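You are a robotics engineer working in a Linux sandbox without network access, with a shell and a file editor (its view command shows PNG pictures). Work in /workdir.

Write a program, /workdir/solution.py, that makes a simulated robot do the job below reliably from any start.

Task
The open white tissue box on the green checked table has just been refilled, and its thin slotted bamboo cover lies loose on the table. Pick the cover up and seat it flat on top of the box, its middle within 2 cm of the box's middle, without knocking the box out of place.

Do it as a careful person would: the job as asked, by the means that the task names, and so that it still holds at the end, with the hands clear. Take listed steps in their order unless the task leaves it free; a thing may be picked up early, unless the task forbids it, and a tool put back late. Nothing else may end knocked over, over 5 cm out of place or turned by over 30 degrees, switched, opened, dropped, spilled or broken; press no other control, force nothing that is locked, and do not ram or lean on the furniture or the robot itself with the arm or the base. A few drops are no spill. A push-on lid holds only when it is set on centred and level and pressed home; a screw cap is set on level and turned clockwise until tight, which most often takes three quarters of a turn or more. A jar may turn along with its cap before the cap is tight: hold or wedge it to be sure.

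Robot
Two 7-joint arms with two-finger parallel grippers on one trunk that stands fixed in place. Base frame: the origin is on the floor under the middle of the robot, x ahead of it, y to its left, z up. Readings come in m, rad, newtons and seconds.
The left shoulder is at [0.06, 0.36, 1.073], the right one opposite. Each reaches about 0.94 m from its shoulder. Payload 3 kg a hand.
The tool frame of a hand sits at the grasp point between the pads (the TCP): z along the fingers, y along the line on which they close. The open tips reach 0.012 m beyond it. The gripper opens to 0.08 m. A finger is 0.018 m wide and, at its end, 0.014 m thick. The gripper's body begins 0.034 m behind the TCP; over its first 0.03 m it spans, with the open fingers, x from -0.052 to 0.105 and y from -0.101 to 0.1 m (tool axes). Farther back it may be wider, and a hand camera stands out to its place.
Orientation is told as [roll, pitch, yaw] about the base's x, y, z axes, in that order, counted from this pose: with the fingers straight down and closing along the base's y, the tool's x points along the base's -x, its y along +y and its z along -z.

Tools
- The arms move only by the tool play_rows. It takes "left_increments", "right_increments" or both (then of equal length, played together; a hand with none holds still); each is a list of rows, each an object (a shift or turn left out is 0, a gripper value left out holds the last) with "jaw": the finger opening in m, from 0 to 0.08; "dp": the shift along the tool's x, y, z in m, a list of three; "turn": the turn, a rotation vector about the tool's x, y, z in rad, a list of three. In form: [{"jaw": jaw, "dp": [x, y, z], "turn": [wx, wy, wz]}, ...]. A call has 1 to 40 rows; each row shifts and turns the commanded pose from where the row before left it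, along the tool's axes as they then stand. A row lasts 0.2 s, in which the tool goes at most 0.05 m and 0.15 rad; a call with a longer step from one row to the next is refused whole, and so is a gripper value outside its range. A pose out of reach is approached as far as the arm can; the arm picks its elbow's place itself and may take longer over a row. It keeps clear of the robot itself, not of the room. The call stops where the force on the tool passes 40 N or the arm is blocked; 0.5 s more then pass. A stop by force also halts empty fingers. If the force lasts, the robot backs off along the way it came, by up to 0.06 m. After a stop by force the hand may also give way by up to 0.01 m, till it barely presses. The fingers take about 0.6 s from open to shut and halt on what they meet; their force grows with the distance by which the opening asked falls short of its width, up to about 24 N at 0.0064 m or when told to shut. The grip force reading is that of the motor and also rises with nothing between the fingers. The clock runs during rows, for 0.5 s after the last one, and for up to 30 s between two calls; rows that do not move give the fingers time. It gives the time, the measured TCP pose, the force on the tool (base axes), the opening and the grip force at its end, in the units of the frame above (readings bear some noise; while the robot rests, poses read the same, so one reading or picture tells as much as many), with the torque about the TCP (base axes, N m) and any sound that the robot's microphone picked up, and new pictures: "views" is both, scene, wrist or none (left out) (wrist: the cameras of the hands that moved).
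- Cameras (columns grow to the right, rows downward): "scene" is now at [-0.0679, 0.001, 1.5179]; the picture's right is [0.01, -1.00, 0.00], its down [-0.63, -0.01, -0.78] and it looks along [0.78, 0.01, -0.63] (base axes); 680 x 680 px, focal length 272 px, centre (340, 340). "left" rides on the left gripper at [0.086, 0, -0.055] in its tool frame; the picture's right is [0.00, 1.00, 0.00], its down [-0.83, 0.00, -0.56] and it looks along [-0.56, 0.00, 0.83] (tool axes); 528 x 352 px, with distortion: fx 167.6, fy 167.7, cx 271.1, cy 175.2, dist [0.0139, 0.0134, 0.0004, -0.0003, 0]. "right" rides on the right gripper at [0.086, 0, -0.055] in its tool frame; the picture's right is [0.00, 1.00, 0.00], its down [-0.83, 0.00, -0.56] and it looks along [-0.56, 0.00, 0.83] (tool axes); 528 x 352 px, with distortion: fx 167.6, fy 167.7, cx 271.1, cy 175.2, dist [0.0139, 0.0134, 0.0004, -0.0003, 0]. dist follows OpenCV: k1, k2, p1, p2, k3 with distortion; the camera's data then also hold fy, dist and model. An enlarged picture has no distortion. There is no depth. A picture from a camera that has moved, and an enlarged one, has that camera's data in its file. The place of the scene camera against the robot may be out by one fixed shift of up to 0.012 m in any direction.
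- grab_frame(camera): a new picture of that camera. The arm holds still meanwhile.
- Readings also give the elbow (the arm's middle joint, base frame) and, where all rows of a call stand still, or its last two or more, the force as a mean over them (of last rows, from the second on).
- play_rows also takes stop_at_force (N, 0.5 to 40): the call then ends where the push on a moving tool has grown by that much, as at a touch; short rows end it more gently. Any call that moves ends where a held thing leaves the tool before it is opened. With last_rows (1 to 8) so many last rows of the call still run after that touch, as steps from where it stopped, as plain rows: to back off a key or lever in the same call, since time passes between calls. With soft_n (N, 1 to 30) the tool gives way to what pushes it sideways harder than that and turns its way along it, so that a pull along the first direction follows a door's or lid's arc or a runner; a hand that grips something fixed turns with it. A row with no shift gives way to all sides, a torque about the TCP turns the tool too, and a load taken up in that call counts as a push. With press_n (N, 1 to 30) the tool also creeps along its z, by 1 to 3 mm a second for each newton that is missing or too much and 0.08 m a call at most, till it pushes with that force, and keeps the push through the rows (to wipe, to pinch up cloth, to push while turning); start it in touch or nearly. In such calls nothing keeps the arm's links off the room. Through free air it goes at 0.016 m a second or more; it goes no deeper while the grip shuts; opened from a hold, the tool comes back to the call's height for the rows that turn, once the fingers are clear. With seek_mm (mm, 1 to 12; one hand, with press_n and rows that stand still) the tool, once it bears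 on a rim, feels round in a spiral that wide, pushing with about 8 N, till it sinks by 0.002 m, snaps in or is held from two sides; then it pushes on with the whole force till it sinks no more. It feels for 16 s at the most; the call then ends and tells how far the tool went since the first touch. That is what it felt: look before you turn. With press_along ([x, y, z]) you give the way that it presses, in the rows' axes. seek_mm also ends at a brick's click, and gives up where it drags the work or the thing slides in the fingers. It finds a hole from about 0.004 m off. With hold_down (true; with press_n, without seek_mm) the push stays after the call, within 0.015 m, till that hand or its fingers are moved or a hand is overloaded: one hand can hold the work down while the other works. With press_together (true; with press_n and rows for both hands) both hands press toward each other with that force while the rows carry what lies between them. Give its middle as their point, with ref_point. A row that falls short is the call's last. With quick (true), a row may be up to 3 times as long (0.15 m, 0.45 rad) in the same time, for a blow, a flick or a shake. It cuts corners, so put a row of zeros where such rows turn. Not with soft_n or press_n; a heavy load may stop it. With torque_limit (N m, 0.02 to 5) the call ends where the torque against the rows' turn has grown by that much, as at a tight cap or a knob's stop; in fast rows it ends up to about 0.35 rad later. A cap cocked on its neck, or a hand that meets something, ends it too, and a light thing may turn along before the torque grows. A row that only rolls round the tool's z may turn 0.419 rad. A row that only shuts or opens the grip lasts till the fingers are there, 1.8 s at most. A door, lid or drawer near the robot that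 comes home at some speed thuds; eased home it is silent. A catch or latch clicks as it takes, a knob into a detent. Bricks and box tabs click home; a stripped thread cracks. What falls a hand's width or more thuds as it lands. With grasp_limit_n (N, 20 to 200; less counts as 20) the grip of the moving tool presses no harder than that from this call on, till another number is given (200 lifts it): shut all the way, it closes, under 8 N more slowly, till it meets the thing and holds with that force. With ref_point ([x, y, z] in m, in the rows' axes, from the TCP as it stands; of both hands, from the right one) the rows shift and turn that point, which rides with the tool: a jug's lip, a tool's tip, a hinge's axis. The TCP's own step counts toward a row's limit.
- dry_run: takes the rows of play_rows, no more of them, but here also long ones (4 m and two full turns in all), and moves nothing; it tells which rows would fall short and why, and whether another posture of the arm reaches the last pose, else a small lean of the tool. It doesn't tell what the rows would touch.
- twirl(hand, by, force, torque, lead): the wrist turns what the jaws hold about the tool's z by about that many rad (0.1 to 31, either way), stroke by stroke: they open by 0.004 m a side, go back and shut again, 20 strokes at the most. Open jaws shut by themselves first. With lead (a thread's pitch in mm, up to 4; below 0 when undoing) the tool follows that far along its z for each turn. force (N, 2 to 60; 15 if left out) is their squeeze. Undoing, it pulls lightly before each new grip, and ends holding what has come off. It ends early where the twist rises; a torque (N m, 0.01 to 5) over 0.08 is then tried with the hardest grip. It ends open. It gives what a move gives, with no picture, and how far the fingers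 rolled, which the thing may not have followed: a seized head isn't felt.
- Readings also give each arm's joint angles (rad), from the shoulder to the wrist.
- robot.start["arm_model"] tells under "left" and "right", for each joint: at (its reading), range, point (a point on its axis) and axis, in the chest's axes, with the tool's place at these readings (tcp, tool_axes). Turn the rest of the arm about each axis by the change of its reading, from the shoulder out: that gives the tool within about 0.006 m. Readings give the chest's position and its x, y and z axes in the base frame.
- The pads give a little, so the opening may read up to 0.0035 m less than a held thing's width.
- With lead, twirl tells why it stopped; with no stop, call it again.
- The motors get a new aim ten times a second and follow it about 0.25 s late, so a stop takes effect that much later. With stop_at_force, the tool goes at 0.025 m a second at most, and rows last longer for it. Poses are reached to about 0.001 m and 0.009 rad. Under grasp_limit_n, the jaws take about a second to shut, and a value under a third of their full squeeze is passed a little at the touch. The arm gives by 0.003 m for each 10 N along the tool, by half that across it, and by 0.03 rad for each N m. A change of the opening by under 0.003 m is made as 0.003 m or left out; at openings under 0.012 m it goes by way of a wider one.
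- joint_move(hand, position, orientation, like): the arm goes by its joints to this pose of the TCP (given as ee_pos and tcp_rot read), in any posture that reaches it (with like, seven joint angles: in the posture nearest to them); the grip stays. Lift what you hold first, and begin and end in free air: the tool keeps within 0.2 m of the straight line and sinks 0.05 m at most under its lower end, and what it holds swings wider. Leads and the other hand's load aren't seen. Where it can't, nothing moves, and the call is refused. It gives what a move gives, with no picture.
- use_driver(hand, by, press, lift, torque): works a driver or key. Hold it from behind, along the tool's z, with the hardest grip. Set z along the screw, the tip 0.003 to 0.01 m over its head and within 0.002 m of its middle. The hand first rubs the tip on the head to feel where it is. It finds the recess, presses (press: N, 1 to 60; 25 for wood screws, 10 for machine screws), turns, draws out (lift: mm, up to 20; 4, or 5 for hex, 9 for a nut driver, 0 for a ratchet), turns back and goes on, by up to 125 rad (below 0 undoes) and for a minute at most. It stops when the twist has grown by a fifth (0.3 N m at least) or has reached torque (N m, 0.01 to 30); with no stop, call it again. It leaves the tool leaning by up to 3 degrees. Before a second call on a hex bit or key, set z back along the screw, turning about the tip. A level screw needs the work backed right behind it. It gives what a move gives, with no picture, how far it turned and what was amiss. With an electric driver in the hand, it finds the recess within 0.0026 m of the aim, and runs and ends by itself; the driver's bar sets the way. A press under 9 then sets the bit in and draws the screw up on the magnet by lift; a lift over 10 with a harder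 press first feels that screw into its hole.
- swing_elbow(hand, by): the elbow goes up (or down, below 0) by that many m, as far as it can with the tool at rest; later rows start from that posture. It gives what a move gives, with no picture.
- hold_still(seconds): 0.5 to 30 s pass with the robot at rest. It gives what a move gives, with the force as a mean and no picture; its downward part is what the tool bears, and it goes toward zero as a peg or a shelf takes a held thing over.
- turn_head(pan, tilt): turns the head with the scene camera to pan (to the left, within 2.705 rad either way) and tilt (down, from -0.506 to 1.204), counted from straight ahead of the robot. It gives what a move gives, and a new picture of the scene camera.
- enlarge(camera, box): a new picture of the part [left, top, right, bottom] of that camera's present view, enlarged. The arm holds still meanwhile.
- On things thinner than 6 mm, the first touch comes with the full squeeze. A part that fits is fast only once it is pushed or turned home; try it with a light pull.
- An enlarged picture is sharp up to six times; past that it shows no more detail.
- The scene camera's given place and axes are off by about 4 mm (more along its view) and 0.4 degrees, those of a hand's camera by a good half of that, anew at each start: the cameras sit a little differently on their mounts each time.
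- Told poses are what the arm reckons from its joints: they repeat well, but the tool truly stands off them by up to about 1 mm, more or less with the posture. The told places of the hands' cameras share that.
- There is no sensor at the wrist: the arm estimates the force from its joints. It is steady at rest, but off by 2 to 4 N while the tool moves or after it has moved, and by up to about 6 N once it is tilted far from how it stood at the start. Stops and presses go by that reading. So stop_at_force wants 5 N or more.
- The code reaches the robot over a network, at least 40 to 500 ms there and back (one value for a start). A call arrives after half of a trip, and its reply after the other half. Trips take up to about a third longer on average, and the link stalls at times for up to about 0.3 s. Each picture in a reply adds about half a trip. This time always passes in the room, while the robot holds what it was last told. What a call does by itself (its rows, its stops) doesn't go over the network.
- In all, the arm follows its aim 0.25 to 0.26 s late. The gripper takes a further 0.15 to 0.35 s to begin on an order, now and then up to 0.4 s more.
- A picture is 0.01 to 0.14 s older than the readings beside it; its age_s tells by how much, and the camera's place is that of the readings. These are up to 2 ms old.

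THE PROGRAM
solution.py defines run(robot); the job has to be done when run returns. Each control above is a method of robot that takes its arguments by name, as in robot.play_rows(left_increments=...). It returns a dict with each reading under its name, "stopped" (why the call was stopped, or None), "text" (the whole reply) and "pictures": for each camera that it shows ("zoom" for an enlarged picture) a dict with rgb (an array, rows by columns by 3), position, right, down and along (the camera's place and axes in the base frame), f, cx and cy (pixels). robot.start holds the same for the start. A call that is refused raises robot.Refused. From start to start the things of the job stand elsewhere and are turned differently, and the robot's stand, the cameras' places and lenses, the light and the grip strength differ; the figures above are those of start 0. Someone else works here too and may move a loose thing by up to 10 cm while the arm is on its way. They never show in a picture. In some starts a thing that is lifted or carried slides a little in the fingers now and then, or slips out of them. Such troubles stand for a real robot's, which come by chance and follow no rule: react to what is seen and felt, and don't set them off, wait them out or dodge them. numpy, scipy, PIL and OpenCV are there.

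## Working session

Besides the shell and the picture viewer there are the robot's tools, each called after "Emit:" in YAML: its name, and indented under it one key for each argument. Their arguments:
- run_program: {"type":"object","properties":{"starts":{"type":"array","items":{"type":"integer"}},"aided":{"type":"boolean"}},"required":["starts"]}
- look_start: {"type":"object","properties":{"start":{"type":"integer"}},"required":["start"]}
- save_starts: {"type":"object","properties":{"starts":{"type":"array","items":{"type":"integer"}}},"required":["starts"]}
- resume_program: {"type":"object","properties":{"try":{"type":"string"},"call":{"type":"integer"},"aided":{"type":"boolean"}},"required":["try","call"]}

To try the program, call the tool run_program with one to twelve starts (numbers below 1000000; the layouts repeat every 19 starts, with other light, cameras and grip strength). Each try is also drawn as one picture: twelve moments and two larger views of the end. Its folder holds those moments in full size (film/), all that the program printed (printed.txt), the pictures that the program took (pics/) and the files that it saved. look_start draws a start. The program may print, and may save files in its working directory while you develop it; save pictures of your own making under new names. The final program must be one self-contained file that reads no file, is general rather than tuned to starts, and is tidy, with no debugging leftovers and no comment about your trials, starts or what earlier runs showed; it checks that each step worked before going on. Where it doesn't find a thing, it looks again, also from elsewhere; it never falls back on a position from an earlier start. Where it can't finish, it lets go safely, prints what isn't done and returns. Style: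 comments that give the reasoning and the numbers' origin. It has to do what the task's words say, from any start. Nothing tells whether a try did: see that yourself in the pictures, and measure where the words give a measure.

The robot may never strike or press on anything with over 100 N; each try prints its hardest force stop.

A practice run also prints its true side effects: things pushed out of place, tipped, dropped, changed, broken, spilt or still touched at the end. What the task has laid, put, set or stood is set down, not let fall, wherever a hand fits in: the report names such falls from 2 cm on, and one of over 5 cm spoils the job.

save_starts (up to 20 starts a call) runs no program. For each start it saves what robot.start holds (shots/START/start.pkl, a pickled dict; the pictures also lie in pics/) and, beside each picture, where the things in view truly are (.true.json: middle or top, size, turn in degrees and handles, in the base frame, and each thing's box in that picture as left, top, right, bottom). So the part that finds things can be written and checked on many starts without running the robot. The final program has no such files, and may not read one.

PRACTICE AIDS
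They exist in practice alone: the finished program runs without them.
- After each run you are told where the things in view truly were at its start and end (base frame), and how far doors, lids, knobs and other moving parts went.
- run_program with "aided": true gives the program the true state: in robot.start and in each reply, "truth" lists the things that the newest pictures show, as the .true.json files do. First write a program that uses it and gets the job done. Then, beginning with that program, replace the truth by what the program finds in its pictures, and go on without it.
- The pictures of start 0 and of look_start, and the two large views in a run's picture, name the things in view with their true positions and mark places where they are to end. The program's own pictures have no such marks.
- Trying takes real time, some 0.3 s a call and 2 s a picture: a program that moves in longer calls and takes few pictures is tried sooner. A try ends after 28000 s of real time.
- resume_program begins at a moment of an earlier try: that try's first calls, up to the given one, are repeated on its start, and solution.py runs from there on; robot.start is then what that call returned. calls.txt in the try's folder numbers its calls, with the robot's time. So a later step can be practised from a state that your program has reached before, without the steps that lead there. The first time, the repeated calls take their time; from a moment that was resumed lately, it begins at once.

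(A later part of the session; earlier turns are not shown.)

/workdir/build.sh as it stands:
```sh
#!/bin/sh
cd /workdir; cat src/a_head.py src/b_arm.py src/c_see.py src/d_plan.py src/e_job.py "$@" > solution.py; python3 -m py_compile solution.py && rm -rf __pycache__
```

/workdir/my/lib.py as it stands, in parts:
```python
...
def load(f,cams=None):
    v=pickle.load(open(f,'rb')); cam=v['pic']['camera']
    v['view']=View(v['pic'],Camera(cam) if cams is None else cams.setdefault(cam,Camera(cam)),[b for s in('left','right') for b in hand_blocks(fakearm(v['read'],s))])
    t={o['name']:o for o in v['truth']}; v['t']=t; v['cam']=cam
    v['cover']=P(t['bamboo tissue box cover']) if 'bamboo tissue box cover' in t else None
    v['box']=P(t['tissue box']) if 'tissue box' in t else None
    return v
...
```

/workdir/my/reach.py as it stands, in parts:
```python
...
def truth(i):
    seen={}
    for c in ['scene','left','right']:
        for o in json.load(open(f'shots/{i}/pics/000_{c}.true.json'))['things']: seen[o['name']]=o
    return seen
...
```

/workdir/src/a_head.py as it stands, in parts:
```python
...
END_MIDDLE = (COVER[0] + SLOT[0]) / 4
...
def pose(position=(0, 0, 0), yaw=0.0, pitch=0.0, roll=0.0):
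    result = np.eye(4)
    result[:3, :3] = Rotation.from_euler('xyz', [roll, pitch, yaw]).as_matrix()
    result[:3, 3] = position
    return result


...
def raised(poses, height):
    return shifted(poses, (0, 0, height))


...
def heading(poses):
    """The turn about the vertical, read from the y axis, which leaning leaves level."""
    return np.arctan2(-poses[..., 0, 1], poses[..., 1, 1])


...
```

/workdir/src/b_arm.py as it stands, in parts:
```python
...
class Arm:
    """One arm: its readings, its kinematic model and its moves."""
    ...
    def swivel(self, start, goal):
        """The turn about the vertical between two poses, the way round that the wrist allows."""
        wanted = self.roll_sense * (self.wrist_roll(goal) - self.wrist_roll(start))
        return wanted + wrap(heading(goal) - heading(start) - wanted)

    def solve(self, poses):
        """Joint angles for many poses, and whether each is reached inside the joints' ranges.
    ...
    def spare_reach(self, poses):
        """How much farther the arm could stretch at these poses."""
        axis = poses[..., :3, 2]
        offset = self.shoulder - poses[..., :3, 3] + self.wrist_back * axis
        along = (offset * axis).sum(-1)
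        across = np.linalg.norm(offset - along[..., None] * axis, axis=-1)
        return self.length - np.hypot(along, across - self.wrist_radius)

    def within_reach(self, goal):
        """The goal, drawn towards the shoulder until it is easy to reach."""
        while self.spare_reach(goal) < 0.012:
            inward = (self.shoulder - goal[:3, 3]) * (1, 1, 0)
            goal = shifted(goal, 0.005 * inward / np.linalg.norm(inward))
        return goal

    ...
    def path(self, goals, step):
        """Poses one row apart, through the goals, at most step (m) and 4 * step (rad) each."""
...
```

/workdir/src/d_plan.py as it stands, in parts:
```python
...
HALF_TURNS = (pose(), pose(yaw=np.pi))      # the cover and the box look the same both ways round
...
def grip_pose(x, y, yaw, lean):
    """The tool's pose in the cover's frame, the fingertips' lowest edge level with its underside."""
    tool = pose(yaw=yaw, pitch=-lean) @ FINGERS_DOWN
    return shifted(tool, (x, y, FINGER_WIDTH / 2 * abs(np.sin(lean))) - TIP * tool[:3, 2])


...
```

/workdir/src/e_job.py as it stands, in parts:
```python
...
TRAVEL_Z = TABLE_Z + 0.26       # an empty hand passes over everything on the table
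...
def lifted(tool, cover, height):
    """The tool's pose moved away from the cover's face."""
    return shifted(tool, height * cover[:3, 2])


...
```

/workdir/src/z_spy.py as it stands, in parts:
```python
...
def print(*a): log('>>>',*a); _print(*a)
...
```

```bash
cd /workdir; cat my/lib.py; cat my/plantest.py; python3 - <<'E'
import pickle,glob,numpy as np
for f in sorted(glob.glob('runs/007_start11/v*.pkl')):
    d=pickle.load(open(f,'rb')); r=d['read']
    print(f[-7:],d['who'],d['kind'],r['left_ee_pos'],r['left_tcp_rot'],r['left_joint angles'],r['left_elbow'])
s=pickle.load(open('shots/11/start.pkl','rb'))
print(s['arm_model']['left']['range'])
E
```

```text
import glob,pickle,sys,time,types
exec(''.join(open(f'src/{n}.py').read() for n in ['a_head','b_arm','c_see']))
np.set_printoptions(precision=1,suppress=True,linewidth=200,sign=' ')
def P(o): return pose([*o['centre'][:2],o['foot_top_z'][0] if o['foot_top_z'][1]-o['foot_top_z'][0]<o['size'][2]+0.0012 else o['centre'][2]-o['size'][2]/2],np.radians(o['yaw']))
def fakearm(r,s):
    a=r[s+'_tcp_rot']; return types.SimpleNamespace(pose=pose(r[s+'_ee_pos'],a[2],a[1],a[0])@FINGERS_DOWN,opening=r[s+'_width'])
def load(f,cams=None):
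    v=pickle.load(open(f,'rb')); cam=v['pic']['camera']
    v['view']=View(v['pic'],Camera(cam) if cams is None else cams.setdefault(cam,Camera(cam)),[b for s in('left','right') for b in hand_blocks(fakearm(v['read'],s))])
    t={o['name']:o for o in v['truth']}; v['t']=t; v['cam']=cam
    v['cover']=P(t['bamboo tissue box cover']) if 'bamboo tissue box cover' in t else None
    v['box']=P(t['tissue box']) if 'tissue box' in t else None
    return v
def err(a,b): return np.array([*((a-b)[:3,3]*1000),np.degrees(wrap(heading(a)-heading(b),np.pi)),np.degrees(slope(a))])
def draw(v,items,scale=1):
    im=np.ascontiguousarray(v['pic']['rgb'][...,::-1]).copy(); V=v['view']
    if v['pic'].get('dist') is not None: im=cv2.undistort(im,np.array([[V.focal[0],0,V.centre[0]],[0,V.focal[1],V.centre[1]],[0,0,1]]),np.array(v['pic']['dist'],float))
    im[V.blind]=im[V.blind]//2+np.array([90,0,0],np.uint8)
    im=cv2.resize(im,None,fx=scale,fy=scale,interpolation=cv2.INTER_CUBIC)
    for sh,T,col in items:
        p,o,s=sh.outline(T,V,0.005); uv,d=V.project(p[s])
        for q in uv[d>0.005]:
            if np.abs(q).max()<3000: cv2.circle(im,tuple(np.round((q+0.5)*scale-0.5).astype(int).tolist()),1,col,-1)
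    return im
RUNS=sorted(glob.glob('runs/00[45]_start*/'))
import sys,pickle,time; sys.path.insert(0,'my')
exec(''.join(open(f'src/{n}.py').read() for n in ['a_head','b_arm','d_plan']))
from reach import truth
class R: pass
def P(o): return pose([*o['centre'][:2],o['foot_top_z'][0]],np.radians(o['yaw']))
class Bag:
    def __init__(s,o): s.p=P(o); s.size=np.array(o['size'])
    def distance(s,pts): return block_distance(pts,s.p,s.size-[0.06,0.06,0.03])-0.03
np.set_printoptions(precision=3,suppress=True)
for i in range(19):
  for side in('left','right'):
    r=R(); r.start=pickle.load(open(f'shots/{i}/start.pkl','rb')); t=truth(i)
    a=Arm(r,side); box=P(t['tissue box']); pl=Planner(a,box,Bag(t['leather handbag']))
    t0=time.time(); cost,c,g,s=pl.transfer(P(t['bamboo tissue box cover']))
    if c is None:
        if side=='left': print(i,side,None)
        continue
    off=(s-box)[:3,3]@box[:3,:3]; tip=g[:3,3]+TIP*g[:3,2]
    print(i,side,'tip',tip[:2],'lean',round(np.degrees(np.arcsin(-g[2,0]))),'yaw',round(np.degrees(heading(c@g))),'->',round(np.degrees(heading(s@g))),'swivel',round(np.degrees(a.swivel(c@g,s@g))),'off',off[:2],'room %.3f cost %.1f spare %.3f %.3f'%(pl.room((c@g)[None])[0],cost,a.spare_reach(c@g),a.spare_reach(s@g)), 'stroke' if np.abs(off[:2]).max()>0.006 and pl.stroke(s) else '')
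v01.pkl survey scene [0.44, 0.3996, 1.1332] [0.0, 0.0, 0.0] [-0.037, -0.555, -0.058, 2.45, -0.031, 1.244, -0.075] [-0.037, 0.3609, 1.3849]
v02.pkl survey left [0.7424, 0.0319, 1.0452] [-0.002, -0.218, -0.45] [0.288, 0.578, 0.211, 1.384, -0.138, 0.976, 0.068] [0.2849, 0.2748, 1.2939]
v03.pkl survey left [0.8114, 0.268, 1.098] [0.0, -0.14, -0.688] [-0.028, 0.637, 0.204, 1.119, -0.051, 1.274, -0.546] [0.3129, 0.3499, 1.279]
v04.pkl check_cover left [0.8415, 0.2502, 0.8625] [-0.002, -0.087, 0.782] [0.197, 1.016, -0.073, 1.042, -0.007, 1.033, 0.944] [0.3669, 0.305, 1.17]
v05.pkl check_cover left [0.8426, 0.253, 0.7928] [0.0, -0.086, 0.789] [0.19, 1.147, -0.073, 0.983, -0.002, 0.963, 0.953] [0.3772, 0.3051, 1.1281]
v06.pkl survey scene [0.439, 0.3995, 1.1321] [0.002, -0.003, 0.002] [0.073, -0.565, -0.148, 2.457, -0.086, 1.243, -0.026] [-0.0388, 0.3791, 1.3841]
v07.pkl survey left [0.7429, 0.0316, 1.0444] [-0.002, -0.22, -0.447] [0.361, 0.572, 0.113, 1.386, -0.073, 0.969, 0.038] [0.281, 0.266, 1.2941]
v08.pkl survey left [0.8336, 0.3511, 1.1064] [0.003, -0.22, -0.604] [-0.075, 0.654, 0.094, 1.08, 0.07, 1.227, -0.628] [0.3169, 0.3719, 1.2741]
v09.pkl survey scene [0.4393, 0.3991, 1.1333] [0.005, 0.0, 0.003] [-0.141, -0.559, 0.035, 2.454, 0.014, 1.244, -0.112] [-0.0359, 0.344, 1.3847]
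v10.pkl survey left [0.7437, 0.0323, 1.0448] [0.0, -0.218, -0.448] [0.218, 0.592, 0.305, 1.379, -0.202, 0.981, 0.101] [0.2899, 0.2841, 1.2921]
v11.pkl survey left [0.8323, 0.3521, 1.1054] [-0.002, -0.224, -0.6] [-0.194, 0.66, 0.278, 1.098, -0.045, 1.216, -0.578] [0.316, 0.387, 1.2739]
v12.pkl survey scene [0.4388, 0.3999, 1.1334] [-0.003, 0.004, 0.003] [-0.216, -0.557, 0.093, 2.45, 0.056, 1.25, -0.152] [-0.034, 0.332, 1.385]
v13.pkl survey left [0.7429, 0.032, 1.0459] [0.004, -0.223, -0.45] [0.173, 0.595, 0.368, 1.384, -0.251, 0.981, 0.127] [0.2919, 0.289, 1.2921]
v14.pkl survey left [0.8337, 0.3511, 1.1047] [0.0, -0.223, -0.601] [-0.25, 0.679, 0.374, 1.089, -0.117, 1.22, -0.546] [0.317, 0.395, 1.271]
v15.pkl survey scene [0.4399, 0.4015, 1.1333] [0.002, -0.002, -0.004] [-0.431, -0.578, 0.272, 2.449, 0.154, 1.255, -0.253] [-0.0269, 0.2962, 1.3812]
v16.pkl survey left [0.7434, 0.033, 1.0448] [-0.003, -0.218, -0.445] [0.017, 0.646, 0.585, 1.374, -0.403, 1.014, 0.204] [0.3039, 0.3099, 1.284]
v17.pkl survey left [0.833, 0.3523, 1.1058] [-0.002, -0.223, -0.602] [-0.377, 0.719, 0.588, 1.086, -0.272, 1.239, -0.483] [0.3179, 0.413, 1.266]
v18.pkl survey scene [0.4398, 0.3998, 1.1328] [-0.002, 0.002, -0.003] [-0.677, -0.632, 0.476, 2.442, 0.286, 1.288, -0.368] [-0.0162, 0.251, 1.371]
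v19.pkl survey left [0.7445, 0.0342, 1.0441] [0.009, -0.22, -0.442] [-0.108, 0.716, 0.784, 1.36, -0.579, 1.059, 0.288] [0.316, 0.329, 1.273]
v20.pkl survey left [0.8341, 0.352, 1.1038] [-0.003, -0.222, -0.604] [-0.49, 0.801, 0.822, 1.063, -0.464, 1.279, -0.414] [0.3229, 0.4321, 1.253]
v21.pkl survey scene [0.4396, 0.3994, 1.1341] [0.005, -0.004, 0.0] [-0.941, -0.742, 0.674, 2.429, 0.443, 1.351, -0.51] [0.0038, 0.1961, 1.35]
v22.pkl survey left [0.7435, 0.0337, 1.043] [-0.003, -0.213, -0.442] [-2.066, -0.784, 2.218, 1.346, 0.695, 1.11, -0.328] [0.2411, 0.1641, 1.2619]
v23.pkl survey left [0.8343, 0.3506, 1.1048] [0.004, -0.227, -0.606] [-2.667, -0.815, 2.262, 1.056, 0.771, 1.358, -0.89] [0.3258, 0.295, 1.2509]
v24.pkl survey scene [0.4394, 0.4003, 1.133] [-0.005, 0.0, 0.0] [-1.429, -1.129, 0.909, 2.379, 0.799, 1.649, -0.85] [0.0869, 0.0901, 1.254]
v25.pkl survey left [0.7427, 0.033, 1.0441] [0.002, -0.218, -0.447] [-1.888, -1.175, 1.658, 1.309, 1.267, 1.4, -0.497] [0.2301, 0.1059, 1.1881]
v26.pkl survey left [0.6758, 0.2268, 1.0678] [0.003, -0.136, -0.797] [-1.777, -1.018, 1.501, 1.777, 1.143, 1.471, -1.227] [0.1948, 0.117, 1.2441]
v27.pkl survey scene [0.4387, 0.4002, 1.1319] [-0.006, -0.004, 0.003] [-1.484, -1.197, 0.918, 2.375, 0.846, 1.702, -0.89] [0.1009, 0.0801, 1.2348]
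v28.pkl survey scene [0.4398, 0.3995, 1.1334] [-0.005, 0.0, 0.002] [-1.225, -0.929, 0.84, 2.403, 0.646, 1.491, -0.698] [0.0432, 0.132, 1.3057]
v29.pkl survey left [0.7411, 0.0319, 1.0445] [0.002, -0.22, -0.452] [-1.92, -0.977, 1.894, 1.337, 1.009, 1.243, -0.447] [0.228, 0.1271, 1.2281]
v30.pkl survey left [0.8328, 0.3515, 1.1059] [-0.002, -0.222, -0.597] [-2.573, -0.948, 1.97, 1.033, 1.026, 1.47, -0.948] [0.333, 0.2759, 1.231]
v31.pkl survey scene [0.44, 0.4009, 1.1328] [0.0, -0.005, -0.005] [-1.337, -1.033, 0.885, 2.393, 0.731, 1.564, -0.787] [0.0651, 0.107, 1.2789]
v32.pkl survey left [0.7427, 0.0334, 1.0425] [-0.002, -0.218, -0.445] [-1.901, -1.082, 1.772, 1.319, 1.148, 1.323, -0.476] [0.2301, 0.1151, 1.2069]
v33.pkl survey left [0.7368, 0.2021, 1.2239] [0.0, -0.138, -0.803] [-2.183, -0.812, 1.719, 1.089, 0.941, 1.716, -0.941] [0.2632, 0.212, 1.2811]
v34.pkl survey scene [0.4411, 0.4007, 1.1318] [0.003, -0.003, -0.005] [-1.403, -1.101, 0.908, 2.382, 0.782, 1.614, -0.834] [0.081, 0.094, 1.261]
v35.pkl survey left [0.744, 0.0333, 1.0462] [-0.004, -0.223, -0.442] [-1.894, -1.148, 1.686, 1.309, 1.241, 1.379, -0.489] [0.2311, 0.109, 1.194]
v36.pkl survey left [0.6751, 0.227, 1.0676] [0.004, -0.136, -0.796] [-1.77, -0.97, 1.527, 1.785, 1.101, 1.435, -1.211] [0.1919, 0.1231, 1.254]
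v37.pkl survey scene [0.4402, 0.4006, 1.1333] [-0.005, 0.003, 0.0] [-1.461, -1.157, 0.916, 2.368, 0.82, 1.677, -0.871] [0.0959, 0.085, 1.2461]
[[-2.86234, 2.86234], [-1.72788, 1.72788], [-2.86234, 2.86234], [0.10472, 3.03687], [-2.86234, 2.86234], [-0.57596, 3.12414], [-3.64774, 2.07694]]
```

```bash
cd /workdir; cat src/z_exp.py; cat > src/z_exp.py <<'E'


import pickle
np.set_printoptions(precision=3,suppress=True,linewidth=200)
def run(robot):
    print(list(robot.start.keys()))
    if 'arm_model' not in robot.start:
        s=pickle.load(open('/workdir/shots/11/start.pkl','rb'))
        for k in s: robot.start.setdefault(k,s[k])
    arm=Arm(robot,'left')
    print(arm.joints, arm.pose[:3,3], heading(arm.pose))
    grip=grip_pose(END_MIDDLE,-0.0023,np.pi/2,np.radians(-30))
    for ht in HALF_TURNS:
        cover=pose((0.9506,0.2707,0.75),np.radians(136.7))@ht
        g=cover@grip
        print('goal',g[:3,3],heading(g),arm.spare_reach(g),arm.solve(g[None]))
    cover=pose((0.9506,0.2707,0.75),np.radians(136.7))
    if arm.spare_reach(cover@grip)<0.01: cover=cover@HALF_TURNS[1]
    goal=arm.within_reach(lifted(cover@grip,cover,0.10))
    via=arm.within_reach(raised(goal,max(0.02,TRAVEL_Z-goal[2,3])))
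    poses=[arm.pose]+arm.path([via,goal],0.04)
    print('swivel',arm.swivel(arm.pose,via))
    print(np.array([[*p[:3,3],heading(p),arm.spare_reach(p)] for p in poses]))
    changes=[np.linalg.inv(a)@b for a,b in zip(poses,poses[1:])]
    rows=[{'dp':c[:3,3].tolist(),'turn':Rotation.from_matrix(c[:3,:3]).as_rotvec().tolist()} for c in changes]
    print(robot.dry_run(left_increments=rows[:40])['text'])
    print(robot.play_rows(left_increments=rows[:40])['text'])
E
./build.sh src/z_exp.py
```

```text
def rel(arm,r):
    c=[o for o in r['truth'] if 'bamboo' in o['name']][0]
    l=(np.array(c['centre'])-arm.pose[:3,3])@arm.pose[:3,:3]*1000
    return f"t={r['time_s']} {l.round(1)} tilt {c['tilt']} z={c['centre'][2]} w={arm.opening} F={r[arm.side+'_grip_force']}"
class Job2(Job):
    def survey(self):
        for a in self.arms: self.park(a)
        self.eyes.grab('scene'); self.box=self.eyes.find_box(0); self.cover=self.eyes.find_cover(0); self.clutter=self.eyes.clutter()
    def place(self,grip,seat):
        arm=self.arm
        def say(t): _print(t,rel(arm,self.robot.last))
        say('shut')
        arm.move(raised(arm.pose, 0.02), step=0.01); say('lift')
        over = raised(seat @ grip, HOVER); height = over[2, 3] + 0.055
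        arm.move(arm.within_reach(raised(arm.pose, height - arm.pose[2, 3])), step=0.025); say('high')
        path=arm.path([arm.within_reach(raised(over, 0.055)), over],0.0125)
        for i in range(3,len(path),4):
            arm.move(path[i],step=0.0125); say(f'seg {i}/{len(path)}')
        raise SystemError
def run(robot):
    try: Job2(Spy(robot)).run()
    except SystemError: pass
```

Emit:
resume_program:
  try: "007_start11"
  call: 22

```text
start 11: the program ran to its end; ended at 51 s after 2 calls; force stops 0; side effects: none; picture: runs/008_start11/film.png
truly, at the start (base frame, m): bamboo tissue box cover middle [0.894, 0.201, 0.754], turned -45.0 degrees; tissue box middle [0.839, -0.01, 0.812], turned -45.0 degrees; leather handbag middle [0.518, 0.489, 0.837], turned 52.0 degrees
truly, at the end (base frame, m): bamboo tissue box cover middle [0.95, 0.273, 0.754], turned -43.0 degrees; tissue box middle [0.839, -0.01, 0.812], turned -45.0 degrees; leather handbag middle [0.518, 0.489, 0.837], turned 52.0 degrees
truly, parts that move: wipe pack lid turns from 0 (shut) to 150 (open) degrees: -0 at the start, -0 to -0 on the way, -0 at the end; menu cover turns from 0 (shut) to 175 (open) degrees: -0 at the start, -0 to -0 on the way, -0 at the end
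ow a turn about the tool's z of", 'chest position', 'chest axes', 'head pan, tilt', 'pictures', 'arm_model']
[-0.075  0.654  0.094  1.082  0.07   1.227 -0.628] [0.834 0.351 1.106] -0.6033511659654734
goal [0.893 0.319 0.765] -2.3265238929084417 0.016143694028179056 (array([[ 0.214,  1.304, -0.218,  0.882, -0.354,  0.699, -1.898]]), array([ True]))
goal [1.008 0.222 0.765] 0.8150687606813515 -0.2235117398317905 (array([[ 0.084,  1.813,  0.294, -0.24 ,  0.01 ,  1.816,  0.906]]), array([False]))
swivel -1.7231727269429684
[[ 0.834  0.351  1.106 -0.603  0.033]
 [ 0.837  0.35   1.101 -0.699  0.022]
 [ 0.84   0.348  1.095 -0.795  0.012]
 [ 0.844  0.346  1.09  -0.891  0.002]
 [ 0.847  0.344  1.085 -0.986 -0.006]
 [ 0.85   0.343  1.079 -1.082 -0.013]
 [ 0.854  0.341  1.074 -1.178 -0.019]
 [ 0.857  0.339  1.069 -1.274 -0.023]
 [ 0.86   0.337  1.063 -1.369 -0.025]
 [ 0.864  0.335  1.058 -1.465 -0.026]
 [ 0.867  0.334  1.053 -1.561 -0.025]
 [ 0.87   0.332  1.047 -1.657 -0.023]
 [ 0.874  0.33   1.042 -1.752 -0.019]
 [ 0.877  0.328  1.037 -1.848 -0.014]
 [ 0.88   0.327  1.031 -1.944 -0.007]
 [ 0.884  0.325  1.026 -2.039  0.   ]
 [ 0.887  0.323  1.021 -2.135  0.008]
 [ 0.89   0.321  1.015 -2.231  0.017]
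 [ 0.893  0.319  1.01  -2.327  0.026]
 [ 0.893  0.319  0.974 -2.327  0.03 ]
 [ 0.893  0.319  0.937 -2.327  0.032]
 [ 0.893  0.319  0.901 -2.327  0.032]
 [ 0.893  0.319  0.865 -2.327  0.03 ]]
left hand would fall short: row 4, 5, 6, 7, 8, 9, 10, 12 (row 4: the arm is stretched; short by 0.005 m and 0.07 rad; another posture of the arm reaches the last pose)
time_s: 51.2
left_ee_pos: [0.8437, 0.3446, 1.0873]
left_tcp_rot: [0.0, -0.084, -0.928]
left_contact_force: [0.4, 0.7, -1.4]
left_torque: [-0.05, 0.1, -0.1]
left_width: 0.062
left_grip_force: 0.0
left_joint angles: [-0.021, 1.056, 0.098, 0.384, -0.017, 1.651, -0.906]
left_elbow: [0.376, 0.3591, 1.1571]
left hand out of reach, approached as far as the arm can: row 4 (row 4: the arm is stretched; short by 0.005 m and 0.07 rad)
right_ee_pos: [0.4397, -0.4001, 1.1332]
right_tcp_rot: [0.0, 0.0, 0.0]
right_contact_force: [0.6, 0.0, -0.2]
right_torque: [-0.2, 0.14, 0.11]
right_width: 0.08
right_grip_force: 0.0
right_joint angles: [0.079, -0.562, -0.155, 2.45, -0.087, 1.25, -0.024]
right_elbow: [-0.0379, -0.381, 1.3839]
left joints allow a turn about the tool's z of: [2.793, -2.967]
chest position: [-0.0, 0.0001, 1.073]
chest axes: [[1.0, 0.0, -0.0001], [0.0, 1.0, -0.0001], [0.0001, 0.0001, 1.0]]
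head pan, tilt: [0.131, 0.691]
```

```bash
cd /workdir; cut -c1-230 runs/007_start21/log.txt | grep -v "survey left\|survey scene\|survey right" 
```

```text
     find_things box [0.9227 -0.0655 0.7500] yaw 129.5 tilt 0.0 0.93 cover [0.6434 0.2677 0.7500] yaw 135.5 tilt 0.0 1.00
     find_things box [0.9240 -0.0781 0.7500] yaw 129.9 tilt 0.0 0.97 cover [0.6469 0.2565 0.7500] yaw 134.9 tilt 0.0 1.00
     transfer left cost 17.3 tip [ 0.075 -0.002] lean -30 off [ 0.07 -0.  ]
     transfer right none
     set_jaws 0.0615 -> 0.0621
  v04 call 11 t=28.8 check_cover left [('cover', [0.645, 0.256, 0.754], -45.0, 0), ('e box', [0.924, -0.079, 0.812], -49.0, 0)]
     track [0.6442 0.2550 0.7500] yaw -45.0 tilt 0.0 1.00
  v05 call 13 t=32.0 check_cover left [('cover', [0.645, 0.256, 0.754], -45.0, 0), ('e box', [0.924, -0.079, 0.812], -49.0, 0)]
     track [0.6450 0.2552 0.7500] yaw -45.0 tilt 0.0 1.00
   stop: stopped in row 9 (left hand): the force on the tool changed by as much as was asked; the commanded pose now lies on the row's line, as far along as th
     feel 6 N, ended [1.  0.9 3.7] from goal
  v06 call 16 t=37.4 check_cover left [('cover', [0.645, 0.256, 0.754], -45.0, 0), ('e box', [0.924, -0.079, 0.812], -49.0, 0)]
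     track [0.6450 0.2552 0.7500] yaw -45.0 tilt 0.0 0.99
     set_jaws 0.0000 -> 0.0493
  v07 call 20 t=44.0 check_grip left [('cover', [0.645, 0.256, 0.773], -45.0, 0), ('e box', [0.924, -0.079, 0.812], -49.0, 0)]
     track [0.6441 0.2555 0.7692] yaw -45.1 tilt 1.1 0.99
>>> Starting again: the left arm fell short of its goal.
   stop: stopped in row 8 (left hand): the force on the tool changed by as much as was asked; the commanded pose now lies on the row's line, as far along as th
     feel 5 N, ended [ 0.3  0.7 12.2] from goal
     set_jaws 0.0595 -> 0.0589
     find_things box [0.9227 -0.0656 0.7500] yaw 129.6 tilt 0.0 0.93 cover [0.6436 0.2684 0.7500] yaw 135.2 tilt 0.0 1.00
     find_things box [0.9252 -0.0789 0.7500] yaw 130.1 tilt 0.0 0.97 cover [0.6480 0.2563 0.7500] yaw 135.1 tilt 0.0 1.00
     transfer left cost 20.3 tip [ 0.075 -0.002] lean -30 off [ 0.07 -0.  ]
     transfer right none
     set_jaws 0.0615 -> 0.0621
  v11 call 39 t=93.4 check_cover left [('cover', [0.646, 0.256, 0.754], -45.0, 0), ('e box', [0.924, -0.079, 0.812], -49.0, 0)]
     track [0.6445 0.2558 0.7500] yaw -45.0 tilt 0.0 1.00
  v12 call 41 t=96.6 check_cover left [('cover', [0.68, 0.207, 0.754], -45.0, 0), ('e box', [0.924, -0.079, 0.812], -49.0, 0)]
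     track [0.6589 0.2277 0.7500] yaw -44.8 tilt 0.0 0.54
>>> Starting again: the cover is no longer where it was.
     find_things box [0.9227 -0.0655 0.7500] yaw 129.6 tilt 0.0 0.93 cover [0.6790 0.2195 0.7500] yaw 135.6 tilt 0.0 1.00
     find_things box [0.9248 -0.0787 0.7500] yaw 130.2 tilt 0.0 0.97 cover [0.6822 0.2071 0.7500] yaw 135.1 tilt 0.0 1.00
     transfer left cost 16.3 tip [ 0.075 -0.002] lean -30 off [ 0.07 -0.  ]
     transfer right cost 10.4 tip [-0.075  0.001] lean 20 off [0.    0.025]
     set_jaws 0.0615 -> 0.0621
  v16 call 53 t=129.4 check_cover right [('cover', [0.68, 0.207, 0.754], -45.0, 0), ('e box', [0.924, -0.079, 0.812], -49.0, 0)]
     track [0.6812 0.2070 0.7500] yaw -44.6 tilt 0.0 1.00
  v17 call 55 t=132.5 check_cover right [('cover', [0.68, 0.207, 0.754], -45.0, 0), ('e box', [0.924, -0.079, 0.812], -49.0, 0)]
     track [0.6810 0.2063 0.7500] yaw -44.7 tilt 0.0 1.00
   stop: stopped in row 9 (right hand): the force on the tool changed by as much as was asked; the commanded pose now lies on the row's line, as far along as t
     feel 6 N, ended [0.4 0.2 3. ] from goal
  v18 call 58 t=138.1 check_cover right [('cover', [0.68, 0.207, 0.754], -45.0, 0), ('e box', [0.924, -0.079, 0.812], -49.0, 0)]
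     track [0.6812 0.2064 0.7500] yaw -44.6 tilt 0.0 0.97
     set_jaws 0.0000 -> 0.0493
  v19 call 62 t=144.6 check_grip right [('cover', [0.681, 0.206, 0.774], -45.0, 0), ('e box', [0.924, -0.079, 0.812], -49.0, 0)]
     track [0.6813 0.2056 0.7700] yaw -44.7 tilt 0.2 0.99
   stop: stopped in row 10 (right hand): the held thing left the tool; the commanded pose is now the measured one
>>> Starting again: the right arm was stopped: stopped in row 10 (right hand): the held thing left the tool; the commanded pose is now the measured one.
     find_things box [0.9227 -0.0654 0.7500] yaw 129.5 tilt 0.0 0.92 cover [0.6804 0.2188 0.7500] yaw 135.7 tilt 0.0 1.00
     find_things box [0.9245 -0.0781 0.7500] yaw 129.9 tilt 0.0 0.98 cover [0.6822 0.2070 0.7500] yaw 135.3 tilt 0.0 1.00
     transfer left cost 13.9 tip [0.03  0.038] lean -25 off [ 0.06 -0.  ]
     transfer right cost 13.4 tip [-0.075  0.001] lean 20 off [0.    0.025]
     set_jaws 0.0615 -> 0.0612
  v23 call 74 t=176.2 check_cover right [('cover', [0.681, 0.207, 0.754], -45.0, 0), ('e box', [0.924, -0.079, 0.812], -49.0, 0)]
     track [0.6828 0.2064 0.7500] yaw -44.7 tilt 0.0 1.00
  v24 call 76 t=179.3 check_cover right [('cover', [0.681, 0.207, 0.754], -45.0, 0), ('e box', [0.924, -0.079, 0.812], -49.0, 0)]
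     track [0.6824 0.2059 0.7500] yaw -44.6 tilt 0.0 1.00
   stop: stopped in row 9 (right hand): the force on the tool changed by as much as was asked; the commanded pose now lies on the row's line, as far along as t
     feel 6 N, ended [-0.5  1.   2.9] from goal
  v25 call 79 t=184.8 check_cover right [('cover', [0.681, 0.207, 0.754], -45.0, 0), ('e box', [0.924, -0.079, 0.812], -49.0, 0)]
     track [0.6824 0.2056 0.7500] yaw -44.6 tilt 0.0 0.98
     set_jaws 0.0000 -> 0.0493
  v26 call 83 t=191.3 check_grip right [('cover', [0.682, 0.207, 0.774], -45.0, 0), ('e box', [0.924, -0.079, 0.812], -49.0, 0)]
     track [0.6823 0.2058 0.7698] yaw -44.6 tilt 0.1 0.98
   stop: stopped in row 4 (right hand): the held thing left the tool; the commanded pose is now the measured one
>>> Starting again: the right arm was stopped: stopped in row 4 (right hand): the held thing left the tool; the commanded pose is now the measured one.
     find_things box [0.9226 -0.0654 0.7500] yaw 129.5 tilt 0.0 0.93 cover [0.6739 0.2291 0.7500] yaw 134.9 tilt 0.0 1.00
     find_things box [0.9244 -0.0781 0.7500] yaw 129.9 tilt 0.0 0.98 cover [0.6754 0.2177 0.7500] yaw 134.6 tilt 0.0 1.00
     transfer left cost 13.9 tip [0.03  0.038] lean -25 off [0.06 0.  ]
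     transfer right cost 16.4 tip [-0.075  0.001] lean 20 off [-0.     0.025]
     set_jaws 0.0615 -> 0.0621
  v30 call 96 t=227.0 check_cover left [('cover', [0.675, 0.217, 0.754], -45.0, 0), ('e box', [0.924, -0.079, 0.812], -49.0, 0)]
     track [0.6756 0.2172 0.7500] yaw -45.6 tilt 0.0 1.00
  v31 call 98 t=230.1 check_cover left [('cover', [0.675, 0.217, 0.754], -45.0, 0), ('e box', [0.924, -0.079, 0.812], -49.0, 0)]
     track [0.6764 0.2167 0.7500] yaw -45.5 tilt 0.0 1.00
   stop: stopped in row 8 (left hand): the force on the tool changed by as much as was asked; the commanded pose now lies on the row's line, as far along as th
     feel 6 N, ended [ 0.2 -0.8  3.9] from goal
  v32 call 101 t=235.4 check_cover left [('cover', [0.675, 0.217, 0.754], -45.0, 0), ('e box', [0.924, -0.079, 0.812], -49.0, 0)]
     track [0.6756 0.2173 0.7500] yaw -45.6 tilt 0.0 0.95
     set_jaws 0.0000 -> 0.049
   stop: stopped in row 5 (left hand): the held thing left the tool; the commanded pose is now the measured one
>>> Starting again: the left arm was stopped: stopped in row 5 (left hand): the held thing left the tool; the commanded pose is now the measured one.
     find_things box [0.9226 -0.0654 0.7500] yaw 129.4 tilt 0.0 0.93 cover [0.6750 0.2289 0.7500] yaw 135.2 tilt 0.0 1.00
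     find_things box [0.9255 -0.0788 0.7500] yaw 130.3 tilt 0.0 0.97 cover [0.6788 0.2166 0.7500] yaw 134.8 tilt 0.0 1.00
     transfer left cost 16.1 tip [0.03  0.038] lean -30 off [0.045 0.   ]
     transfer right cost 16.5 tip [-0.075  0.001] lean 20 off [-0.     0.025]
     set_jaws 0.0615 -> 0.0612
  v36 call 115 t=269.5 check_cover left [('cover', [0.677, 0.216, 0.754], -45.0, 0), ('e box', [0.924, -0.079, 0.812], -49.0, 0)]
     track [0.6769 0.2169 0.7500] yaw -45.4 tilt 0.0 1.00
  v37 call 117 t=272.7 check_cover left [('cover', [0.677, 0.216, 0.754], -45.0, 0), ('e box', [0.924, -0.079, 0.812], -49.0, 0)]
     track [0.6776 0.2163 0.7500] yaw -45.2 tilt 0.0 1.00
   stop: stopped in row 9 (left hand): the force on the tool changed by as much as was asked; the commanded pose now lies on the row's line, as far along as th
     feel 6 N, ended [0.8 0.3 3.9] from goal
  v38 call 120 t=278.0 check_cover left [('cover', [0.677, 0.216, 0.754], -45.0, 0), ('e box', [0.924, -0.079, 0.812], -49.0, 0)]
     track [0.6767 0.2168 0.7500] yaw -45.3 tilt 0.0 0.96
     set_jaws 0.0000 -> 0.049
  v39 call 124 t=284.7 check_grip left [('cover', [0.678, 0.217, 0.774], -45.0, 0), ('e box', [0.924, -0.079, 0.812], -49.0, 0)]
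     track [0.6782 0.2171 0.7699] yaw -45.1 tilt 0.3 0.99
   stop: stopped in row 4 (left hand): the held thing left the tool; the commanded pose is now the measured one
>>> Starting again: the left arm was stopped: stopped in row 4 (left hand): the held thing left the tool; the commanded pose is now the measured one.
     find_things box [0.9226 -0.0654 0.7500] yaw 129.5 tilt 0.0 0.92 cover [0.6817 0.2286 0.7500] yaw 134.1 tilt 0.0 1.00
     find_things box [0.9249 -0.0791 0.7500] yaw 130.3 tilt 0.0 0.97 cover [0.6860 0.2165 0.7500] yaw 134.1 tilt 0.0 1.00
     transfer left cost 16.4 tip [ 0.075 -0.002] lean -30 off [ 0.07 -0.  ]
     transfer right none
     set_jaws 0.0615 -> 0.0612
  v43 call 136 t=317.3 check_cover left [('cover', [0.684, 0.216, 0.754], -46.0, 0), ('e box', [0.924, -0.079, 0.812], -49.0, 0)]
     track [0.6858 0.2148 0.7500] yaw 133.9 tilt 0.0 1.00
  v44 call 138 t=320.5 check_cover left [('cover', [0.684, 0.216, 0.754], -46.0, 0), ('e box', [0.924, -0.079, 0.812], -49.0, 0)]
     track [0.6853 0.2151 0.7500] yaw 134.0 tilt 0.0 1.00
   stop: stopped in row 9 (left hand): the force on the tool changed by as much as was asked; the commanded pose now lies on the row's line, as far along as th
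     feel 6 N, ended [-0.3  0.2  3.9] from goal
  v45 call 141 t=325.6 check_cover left [('cover', [0.684, 0.216, 0.754], -46.0, 0), ('e box', [0.924, -0.079, 0.812], -49.0, 0)]
     track [0.6853 0.2155 0.7500] yaw 133.9 tilt 0.0 0.99
     set_jaws 0.0000 -> 0.0493
  v46 call 145 t=331.7 check_grip left [('cover', [0.684, 0.215, 0.774], -46.0, 0), ('e box', [0.924, -0.079, 0.812], -49.0, 0)]
     track [0.6857 0.2143 0.7695] yaw 134.0 tilt 1.2 0.99
  v47 call 148 t=340.1 check_grip left [('cover', [0.878, -0.024, 0.91], -50.0, 1), ('e box', [0.924, -0.079, 0.812], -49.0, 0)]
     track [0.8791 -0.0252 0.9061] yaw 130.1 tilt 1.0 0.99
  v48 call 149 t=340.1 check_box scene [('cover', [0.878, -0.024, 0.91], -50.0, 1), ('e box', [0.924, -0.079, 0.812], -49.0, 0)]
     check_box False [0.9240 -0.0784 0.7500] yaw 130.2 tilt 0.0
   stop: stopped in row 10 (left hand): the force on the tool changed by as much as was asked; the commanded pose now lies on the row's line, as far along as t
     feel 5 N, ended [ 0.5 -0.6  9.6] from goal
     set_jaws 0.0595 -> 0.0594
     find_things box [0.9223 -0.0660 0.7500] yaw 130.5 tilt 0.0 0.90 cover [0.8790 -0.0094 0.8750] yaw 130.9 tilt 0.0 1.00
     find_things box [1.0981 0.1390 0.7500] yaw 31.0 tilt 0.0 0.39 cover [0.9871 -0.1269 0.7500] yaw 134.2 tilt 0.0 0.22
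     find_things box [1.1247 0.1515 0.7500] yaw 27.7 tilt 0.0 0.30 cover [1.0212 -0.0818 0.7500] yaw 130.7 tilt 0.0 0.18
     find_things box [0.9248 -0.0790 0.7500] yaw 130.3 tilt 0.0 0.94 cover [0.8794 -0.0231 0.8750] yaw 130.9 tilt 0.0 0.99
     stroke left [0.8518 0.0094 0.8844] yaw -49.7 tilt 30.0
     set_jaws 0.0600 -> 0.0594
     feel 8 N, ended [ 0.7 -1.5  1.1] from goal
     find_things box [0.9228 -0.0658 0.7500] yaw 129.7 tilt 0.0 0.96 cover [0.9266 -0.0667 0.8750] yaw 129.9 tilt 0.0 0.99
     find_things box [0.9239 -0.0788 0.7500] yaw 130.1 tilt 0.0 1.00 cover [0.9266 -0.0792 0.8750] yaw 130.5 tilt 0.0 1.00
>>> Done: the cover lies flat on the box, 3 mm off its middle.
```

```bash
cd /workdir; cut -c1-230 runs/007_start2/log.txt | grep -v "survey left\|survey scene\|survey right" 
```

```text
     find_things box [0.9261 -0.0811 0.7500] yaw 128.5 tilt 0.0 0.94 cover [0.6490 0.2547 0.7500] yaw 134.9 tilt 0.0 1.00
     find_things box [0.9204 -0.0809 0.7500] yaw 130.4 tilt 0.0 0.98 cover [0.6412 0.2546 0.7500] yaw 134.9 tilt 0.0 1.00
     transfer left cost 14.9 tip [-0.03  -0.038] lean 20 off [0.07 0.  ]
     transfer right none
     set_jaws 0.0615 -> 0.0621
  v04 call 11 t=22.7 check_cover left [('cover', [0.646, 0.255, 0.754], -45.0, 0), ('e box', [0.923, -0.079, 0.812], -49.0, 0)]
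     track [0.6415 0.2552 0.7500] yaw -45.6 tilt 0.0 0.98
  v05 call 13 t=25.2 check_cover left [('cover', [0.646, 0.255, 0.754], -45.0, 0), ('e box', [0.923, -0.079, 0.812], -49.0, 0)]
     track [0.6411 0.2564 0.7500] yaw -45.2 tilt 0.0 1.00
   stop: stopped in row 9 (left hand): the force on the tool changed by as much as was asked; the commanded pose now lies on the row's line, as far along as th
     feel 6 N, ended [-0.3  0.7  3. ] from goal
  v06 call 16 t=29.5 check_cover left [('cover', [0.646, 0.255, 0.754], -45.0, 0), ('e box', [0.923, -0.079, 0.812], -49.0, 0)]
     track [0.6413 0.2571 0.7500] yaw -45.1 tilt 0.0 0.96
     set_jaws 0.0000 -> 0.0488
  v07 call 20 t=34.8 check_grip left [('cover', [0.644, 0.253, 0.774], -45.0, 0), ('e box', [0.923, -0.079, 0.812], -49.0, 0)]
     track [0.6399 0.2555 0.7700] yaw -45.2 tilt 0.3 0.97
   stop: stopped in row 8 (left hand): the held thing left the tool; the commanded pose is now the measured one
>>> Starting again: the left arm was stopped: stopped in row 8 (left hand): the held thing left the tool; the commanded pose is now the measured one.
     find_things box [0.9261 -0.0812 0.7500] yaw 128.3 tilt 0.0 0.94 cover [0.7390 0.1421 0.7500] yaw 132.1 tilt 0.0 0.99
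     find_things box [0.9206 -0.0802 0.7500] yaw 129.9 tilt 0.0 0.98 cover [0.7326 0.1422 0.7500] yaw 133.4 tilt 0.0 1.00
     transfer left cost 13.4 tip [-0.03  -0.038] lean 20 off [0.07 0.  ]
     transfer right cost 10.0 tip [-0.075  0.001] lean 20 off [-0.    0.02]
     set_jaws 0.0615 -> 0.0621
  v11 call 34 t=67.1 check_cover right [('cover', [0.736, 0.143, 0.754], -47.0, 0), ('e box', [0.923, -0.079, 0.812], -49.0, 0)]
     track [0.7352 0.1426 0.7500] yaw -46.8 tilt 0.0 0.99
  v12 call 36 t=69.5 check_cover right [('cover', [0.736, 0.143, 0.754], -47.0, 0), ('e box', [0.923, -0.079, 0.812], -49.0, 0)]
     track [0.7355 0.1426 0.7500] yaw -47.0 tilt 0.0 0.99
   stop: stopped in row 9 (right hand): the force on the tool changed by as much as was asked; the commanded pose now lies on the row's line, as far along as t
     feel 6 N, ended [ 0.7 -0.3  3.2] from goal
  v13 call 39 t=73.8 check_cover right [('cover', [0.736, 0.143, 0.754], -47.0, 0), ('e box', [0.923, -0.079, 0.812], -49.0, 0)]
     track [0.7354 0.1425 0.7500] yaw -46.9 tilt 0.0 0.93
     set_jaws 0.0000 -> 0.0492
  v14 call 43 t=78.9 check_grip right [('cover', [0.736, 0.143, 0.774], -47.0, 0), ('e box', [0.923, -0.079, 0.812], -49.0, 0)]
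     track [0.7353 0.1426 0.7699] yaw -47.0 tilt 0.4 0.99
   stop: stopped in row 4 (right hand): the held thing left the tool; the commanded pose is now the measured one
>>> Starting again: the right arm was stopped: stopped in row 4 (right hand): the held thing left the tool; the commanded pose is now the measured one.
     find_things box [0.9261 -0.0811 0.7500] yaw 128.4 tilt 0.0 0.94 cover [0.7398 0.1420 0.7500] yaw 132.8 tilt 0.0 1.00
     find_things box [0.9238 -0.0781 0.7500] yaw 129.7 tilt 0.0 0.97 cover [0.7374 0.1446 0.7500] yaw 133.1 tilt 0.0 1.00
     transfer left cost 16.4 tip [ 0.075 -0.002] lean -30 off [0.07 0.  ]
     transfer right cost 13.4 tip [-0.075  0.001] lean 20 off [0.    0.025]
     set_jaws 0.0615 -> 0.0614
  v18 call 55 t=104.9 check_cover right [('cover', [0.737, 0.143, 0.754], -47.0, 0), ('e box', [0.923, -0.079, 0.812], -49.0, 0)]
     track [0.7369 0.1431 0.7500] yaw -46.6 tilt 0.0 1.00
  v19 call 57 t=107.3 check_cover right [('cover', [0.737, 0.143, 0.754], -47.0, 0), ('e box', [0.923, -0.079, 0.812], -49.0, 0)]
     track [0.7363 0.1427 0.7500] yaw -46.5 tilt 0.0 1.00
   stop: stopped in row 9 (right hand): the force on the tool changed by as much as was asked; the commanded pose now lies on the row's line, as far along as t
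     feel 6 N, ended [ 0.1 -0.   3.1] from goal
  v20 call 60 t=111.7 check_cover right [('cover', [0.737, 0.143, 0.754], -47.0, 0), ('e box', [0.923, -0.079, 0.812], -49.0, 0)]
     track [0.7362 0.1426 0.7500] yaw -46.6 tilt 0.0 0.96
     set_jaws 0.0000 -> 0.0492
  v21 call 64 t=117.0 check_grip right [('cover', [0.737, 0.142, 0.774], -47.0, 0), ('e box', [0.923, -0.079, 0.812], -49.0, 0)]
     track [0.7362 0.1425 0.7701] yaw -46.7 tilt 0.3 0.98
  v22 call 67 t=124.2 check_grip right [('cover', [0.905, -0.094, 0.909], -50.0, 0), ('e box', [0.923, -0.079, 0.812], -49.0, 0)]
     track [0.9054 -0.0932 0.9047] yaw -49.9 tilt 0.5 0.95
  v23 call 68 t=124.2 check_box scene [('cover', [0.905, -0.094, 0.909], -50.0, 0), ('e box', [0.923, -0.079, 0.812], -49.0, 0)]
     check_box False [0.9239 -0.0779 0.7500] yaw 129.9 tilt 0.0
   stop: stopped in row 10 (right hand): the force on the tool changed by as much as was asked; the commanded pose now lies on the row's line, as far along as 
     feel 5 N, ended [0.5 0.2 9. ] from goal
     set_jaws 0.0595 -> 0.0593
     find_things box [0.9246 -0.0814 0.7500] yaw 128.3 tilt 0.0 1.00 cover [0.9085 -0.0958 0.8750] yaw 128.4 tilt 0.0 0.98
     find_things box [0.9239 -0.0778 0.7500] yaw 129.8 tilt 0.0 0.95 cover [0.9065 -0.0938 0.8750] yaw 129.4 tilt 0.0 1.00
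     stroke left none
     stroke right [0.8661 -0.1275 0.8867] yaw 39.8 tilt 20.0
     set_jaws 0.0600 -> 0.0593
     feel 8 N, ended [1.2 0.7 0.4] from goal
     find_things box [0.9252 -0.0814 0.7500] yaw 128.3 tilt 0.0 0.98 cover [0.9294 -0.0797 0.8750] yaw 128.1 tilt 0.0 0.99
     find_things box [0.9237 -0.0780 0.7500] yaw 129.6 tilt 0.0 1.00 cover [0.9282 -0.0778 0.8750] yaw 129.9 tilt 0.0 0.97
>>> Done: the cover lies flat on the box, 4 mm off its middle.
```

```bash
cd /workdir; for d in runs/00[2-7]_*; do echo "== $d: $(grep -c . $d/calls.txt) calls"; grep -h -i "left the tool\|slip\|no longer\|moved" $d/printed.txt | cut -c1-170; done; python3 - <<'E'
import sys; sys.path.insert(0,'my')
from reach import truth
for i in range(19):
    t=truth(i); print(i,[(o['centre'][:2],o['yaw']) for n,o in t.items() if 'tissue' in n], [ (n[:8],o['centre'][:2]) for n,o in t.items() if 'tissue' not in n])
E
```

```text
== runs/002_start0: 11 calls
== runs/003_start0: 16 calls
== runs/004_start1: 56 calls
Starting again: the cover is no longer where it was
== runs/004_start2: 87 calls
Starting again: the cover is no longer where it was
STOPPED stopped in row 5 (right hand): the held thing left the tool; the commanded pose is now the measured one
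Starting again: the right arm was stopped: stopped in row 5 (right hand): the held thing left the tool; the commanded pose is now the measured one
== runs/004_start4: 41 calls
== runs/005_start11: 81 calls
Starting again: the cover is no longer where it was
STOPPED stopped in row 5 (left hand): the held thing left the tool; the commanded pose is now the measured one
Starting again: the left arm was stopped: stopped in row 5 (left hand): the held thing left the tool; the commanded pose is now the measured one
== runs/005_start12: 41 calls
== runs/005_start14: 64 calls
STOPPED stopped in row 10 (left hand): the held thing left the tool; the commanded pose is now the measured one
Starting again: the left arm was stopped: stopped in row 10 (left hand): the held thing left the tool; the commanded pose is now the measured one
== runs/005_start16: 41 calls
== runs/005_start18: 41 calls
== runs/005_start19: 41 calls
== runs/005_start21: 94 calls
Starting again: the cover is no longer where it was
STOPPED stopped in row 7 (right hand): the held thing left the tool; the commanded pose is now the measured one
Starting again: the right arm was stopped: stopped in row 7 (right hand): the held thing left the tool; the commanded pose is now the measured one
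STOPPED stopped in row 5 (right hand): the held thing left the tool; the commanded pose is now the measured one
Starting again: the right arm was stopped: stopped in row 5 (right hand): the held thing left the tool; the commanded pose is now the measured one
== runs/005_start3: 41 calls
== runs/005_start7: 41 calls
== runs/005_start8: 62 calls
STOPPED stopped in row 5 (left hand): the held thing left the tool; the commanded pose is now the measured one
Starting again: the left arm was stopped: stopped in row 5 (left hand): the held thing left the tool; the commanded pose is now the measured one
== runs/006_start12: 24 calls
== runs/006_start18: 22 calls
== runs/006_start3: 23 calls
== runs/007_start11: 104 calls
Starting again: the cover is no longer where it was.
== runs/007_start2: 93 calls
Starting again: the left arm was stopped: stopped in row 8 (left hand): the held thing left the tool; the commanded pose is now the measured one.
Starting again: the right arm was stopped: stopped in row 4 (right hand): the held thing left the tool; the commanded pose is now the measured one.
== runs/007_start21: 182 calls
Starting again: the cover is no longer where it was.
Starting again: the right arm was stopped: stopped in row 10 (right hand): the held thing left the tool; the commanded pose is now the measured one.
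Starting again: the right arm was stopped: stopped in row 4 (right hand): the held thing left the tool; the commanded pose is now the measured one.
Starting again: the left arm was stopped: stopped in row 5 (left hand): the held thing left the tool; the commanded pose is now the measured one.
Starting again: the left arm was stopped: stopped in row 4 (left hand): the held thing left the tool; the commanded pose is now the measured one.
== runs/007_start4: 36 calls
0 [([0.604, 0.25], -45.0), ([0.865, 0.031], -50.0)] [('leather ', [0.518, 0.489])]
1 [([0.701, 0.296], -45.0), ([0.877, 0.034], 40.0)] [('leather ', [0.554, 0.454]), ('menu cov', [0.802, 0.624]), ('menu boo', [0.798, 0.622])]
2 [([0.646, 0.255], -45.0), ([0.923, -0.079], -49.0)] [('leather ', [0.518, 0.489])]
3 [([0.633, 0.285], -45.0), ([0.846, 0.025], -45.0)] [('leather ', [0.483, 0.524])]
4 [([0.838, 0.226], -45.0), ([0.724, 0.122], -36.0)] [('leather ', [0.518, 0.489]), ('menu cov', [0.766, 0.659]), ('menu boo', [0.762, 0.657])]
5 [([0.675, 0.298], -45.0), ([0.774, 0.059], 127.0)] [('leather ', [0.483, 0.524])]
6 [([0.654, 0.298], -45.0), ([0.85, 0.074], 41.0)] [('leather ', [0.518, 0.489])]
7 [([0.846, 0.212], -45.0), ([0.747, 0.089], 144.0)] [('leather ', [0.483, 0.525])]
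8 [([0.691, 0.271], -45.0), ([0.801, 0.024], -45.0)] [('leather ', [0.483, 0.525])]
9 [([0.754, 0.293], -45.0), ([0.844, 0.005], -43.0)] [('leather ', [0.518, 0.489])]
10 [([0.821, 0.309], -45.0), ([0.728, 0.138], -22.0)] [('leather ', [0.483, 0.524]), ('menu cov', [0.731, 0.694]), ('menu boo', [0.727, 0.692])]
11 [([0.894, 0.201], -45.0), ([0.839, -0.01], -45.0)] [('leather ', [0.518, 0.489])]
12 [([0.681, 0.162], -45.0), ([0.886, 0.066], 51.0)] [('leather ', [0.554, 0.454])]
13 [([0.639, 0.268], -45.0), ([0.853, 0.066], 123.0)] [('leather ', [0.554, 0.524])]
14 [([0.766, 0.291], -45.0), ([0.88, -0.007], 5.0)] [('leather ', [0.483, 0.525])]
15 [([0.564, 0.297], -45.0), ([0.762, 0.1], -54.0)] [('leather ', [0.483, 0.525])]
16 [([0.697, 0.27], -45.0), ([0.878, 0.094], 36.0)] [('leather ', [0.554, 0.454])]
17 [([0.646, 0.168], -45.0), ([0.868, 0.001], 145.0)] [('leather ', [0.518, 0.489])]
18 [([0.714, 0.19], -45.0), ([0.868, -0.051], -45.0)] [('leather ', [0.554, 0.454])]
```

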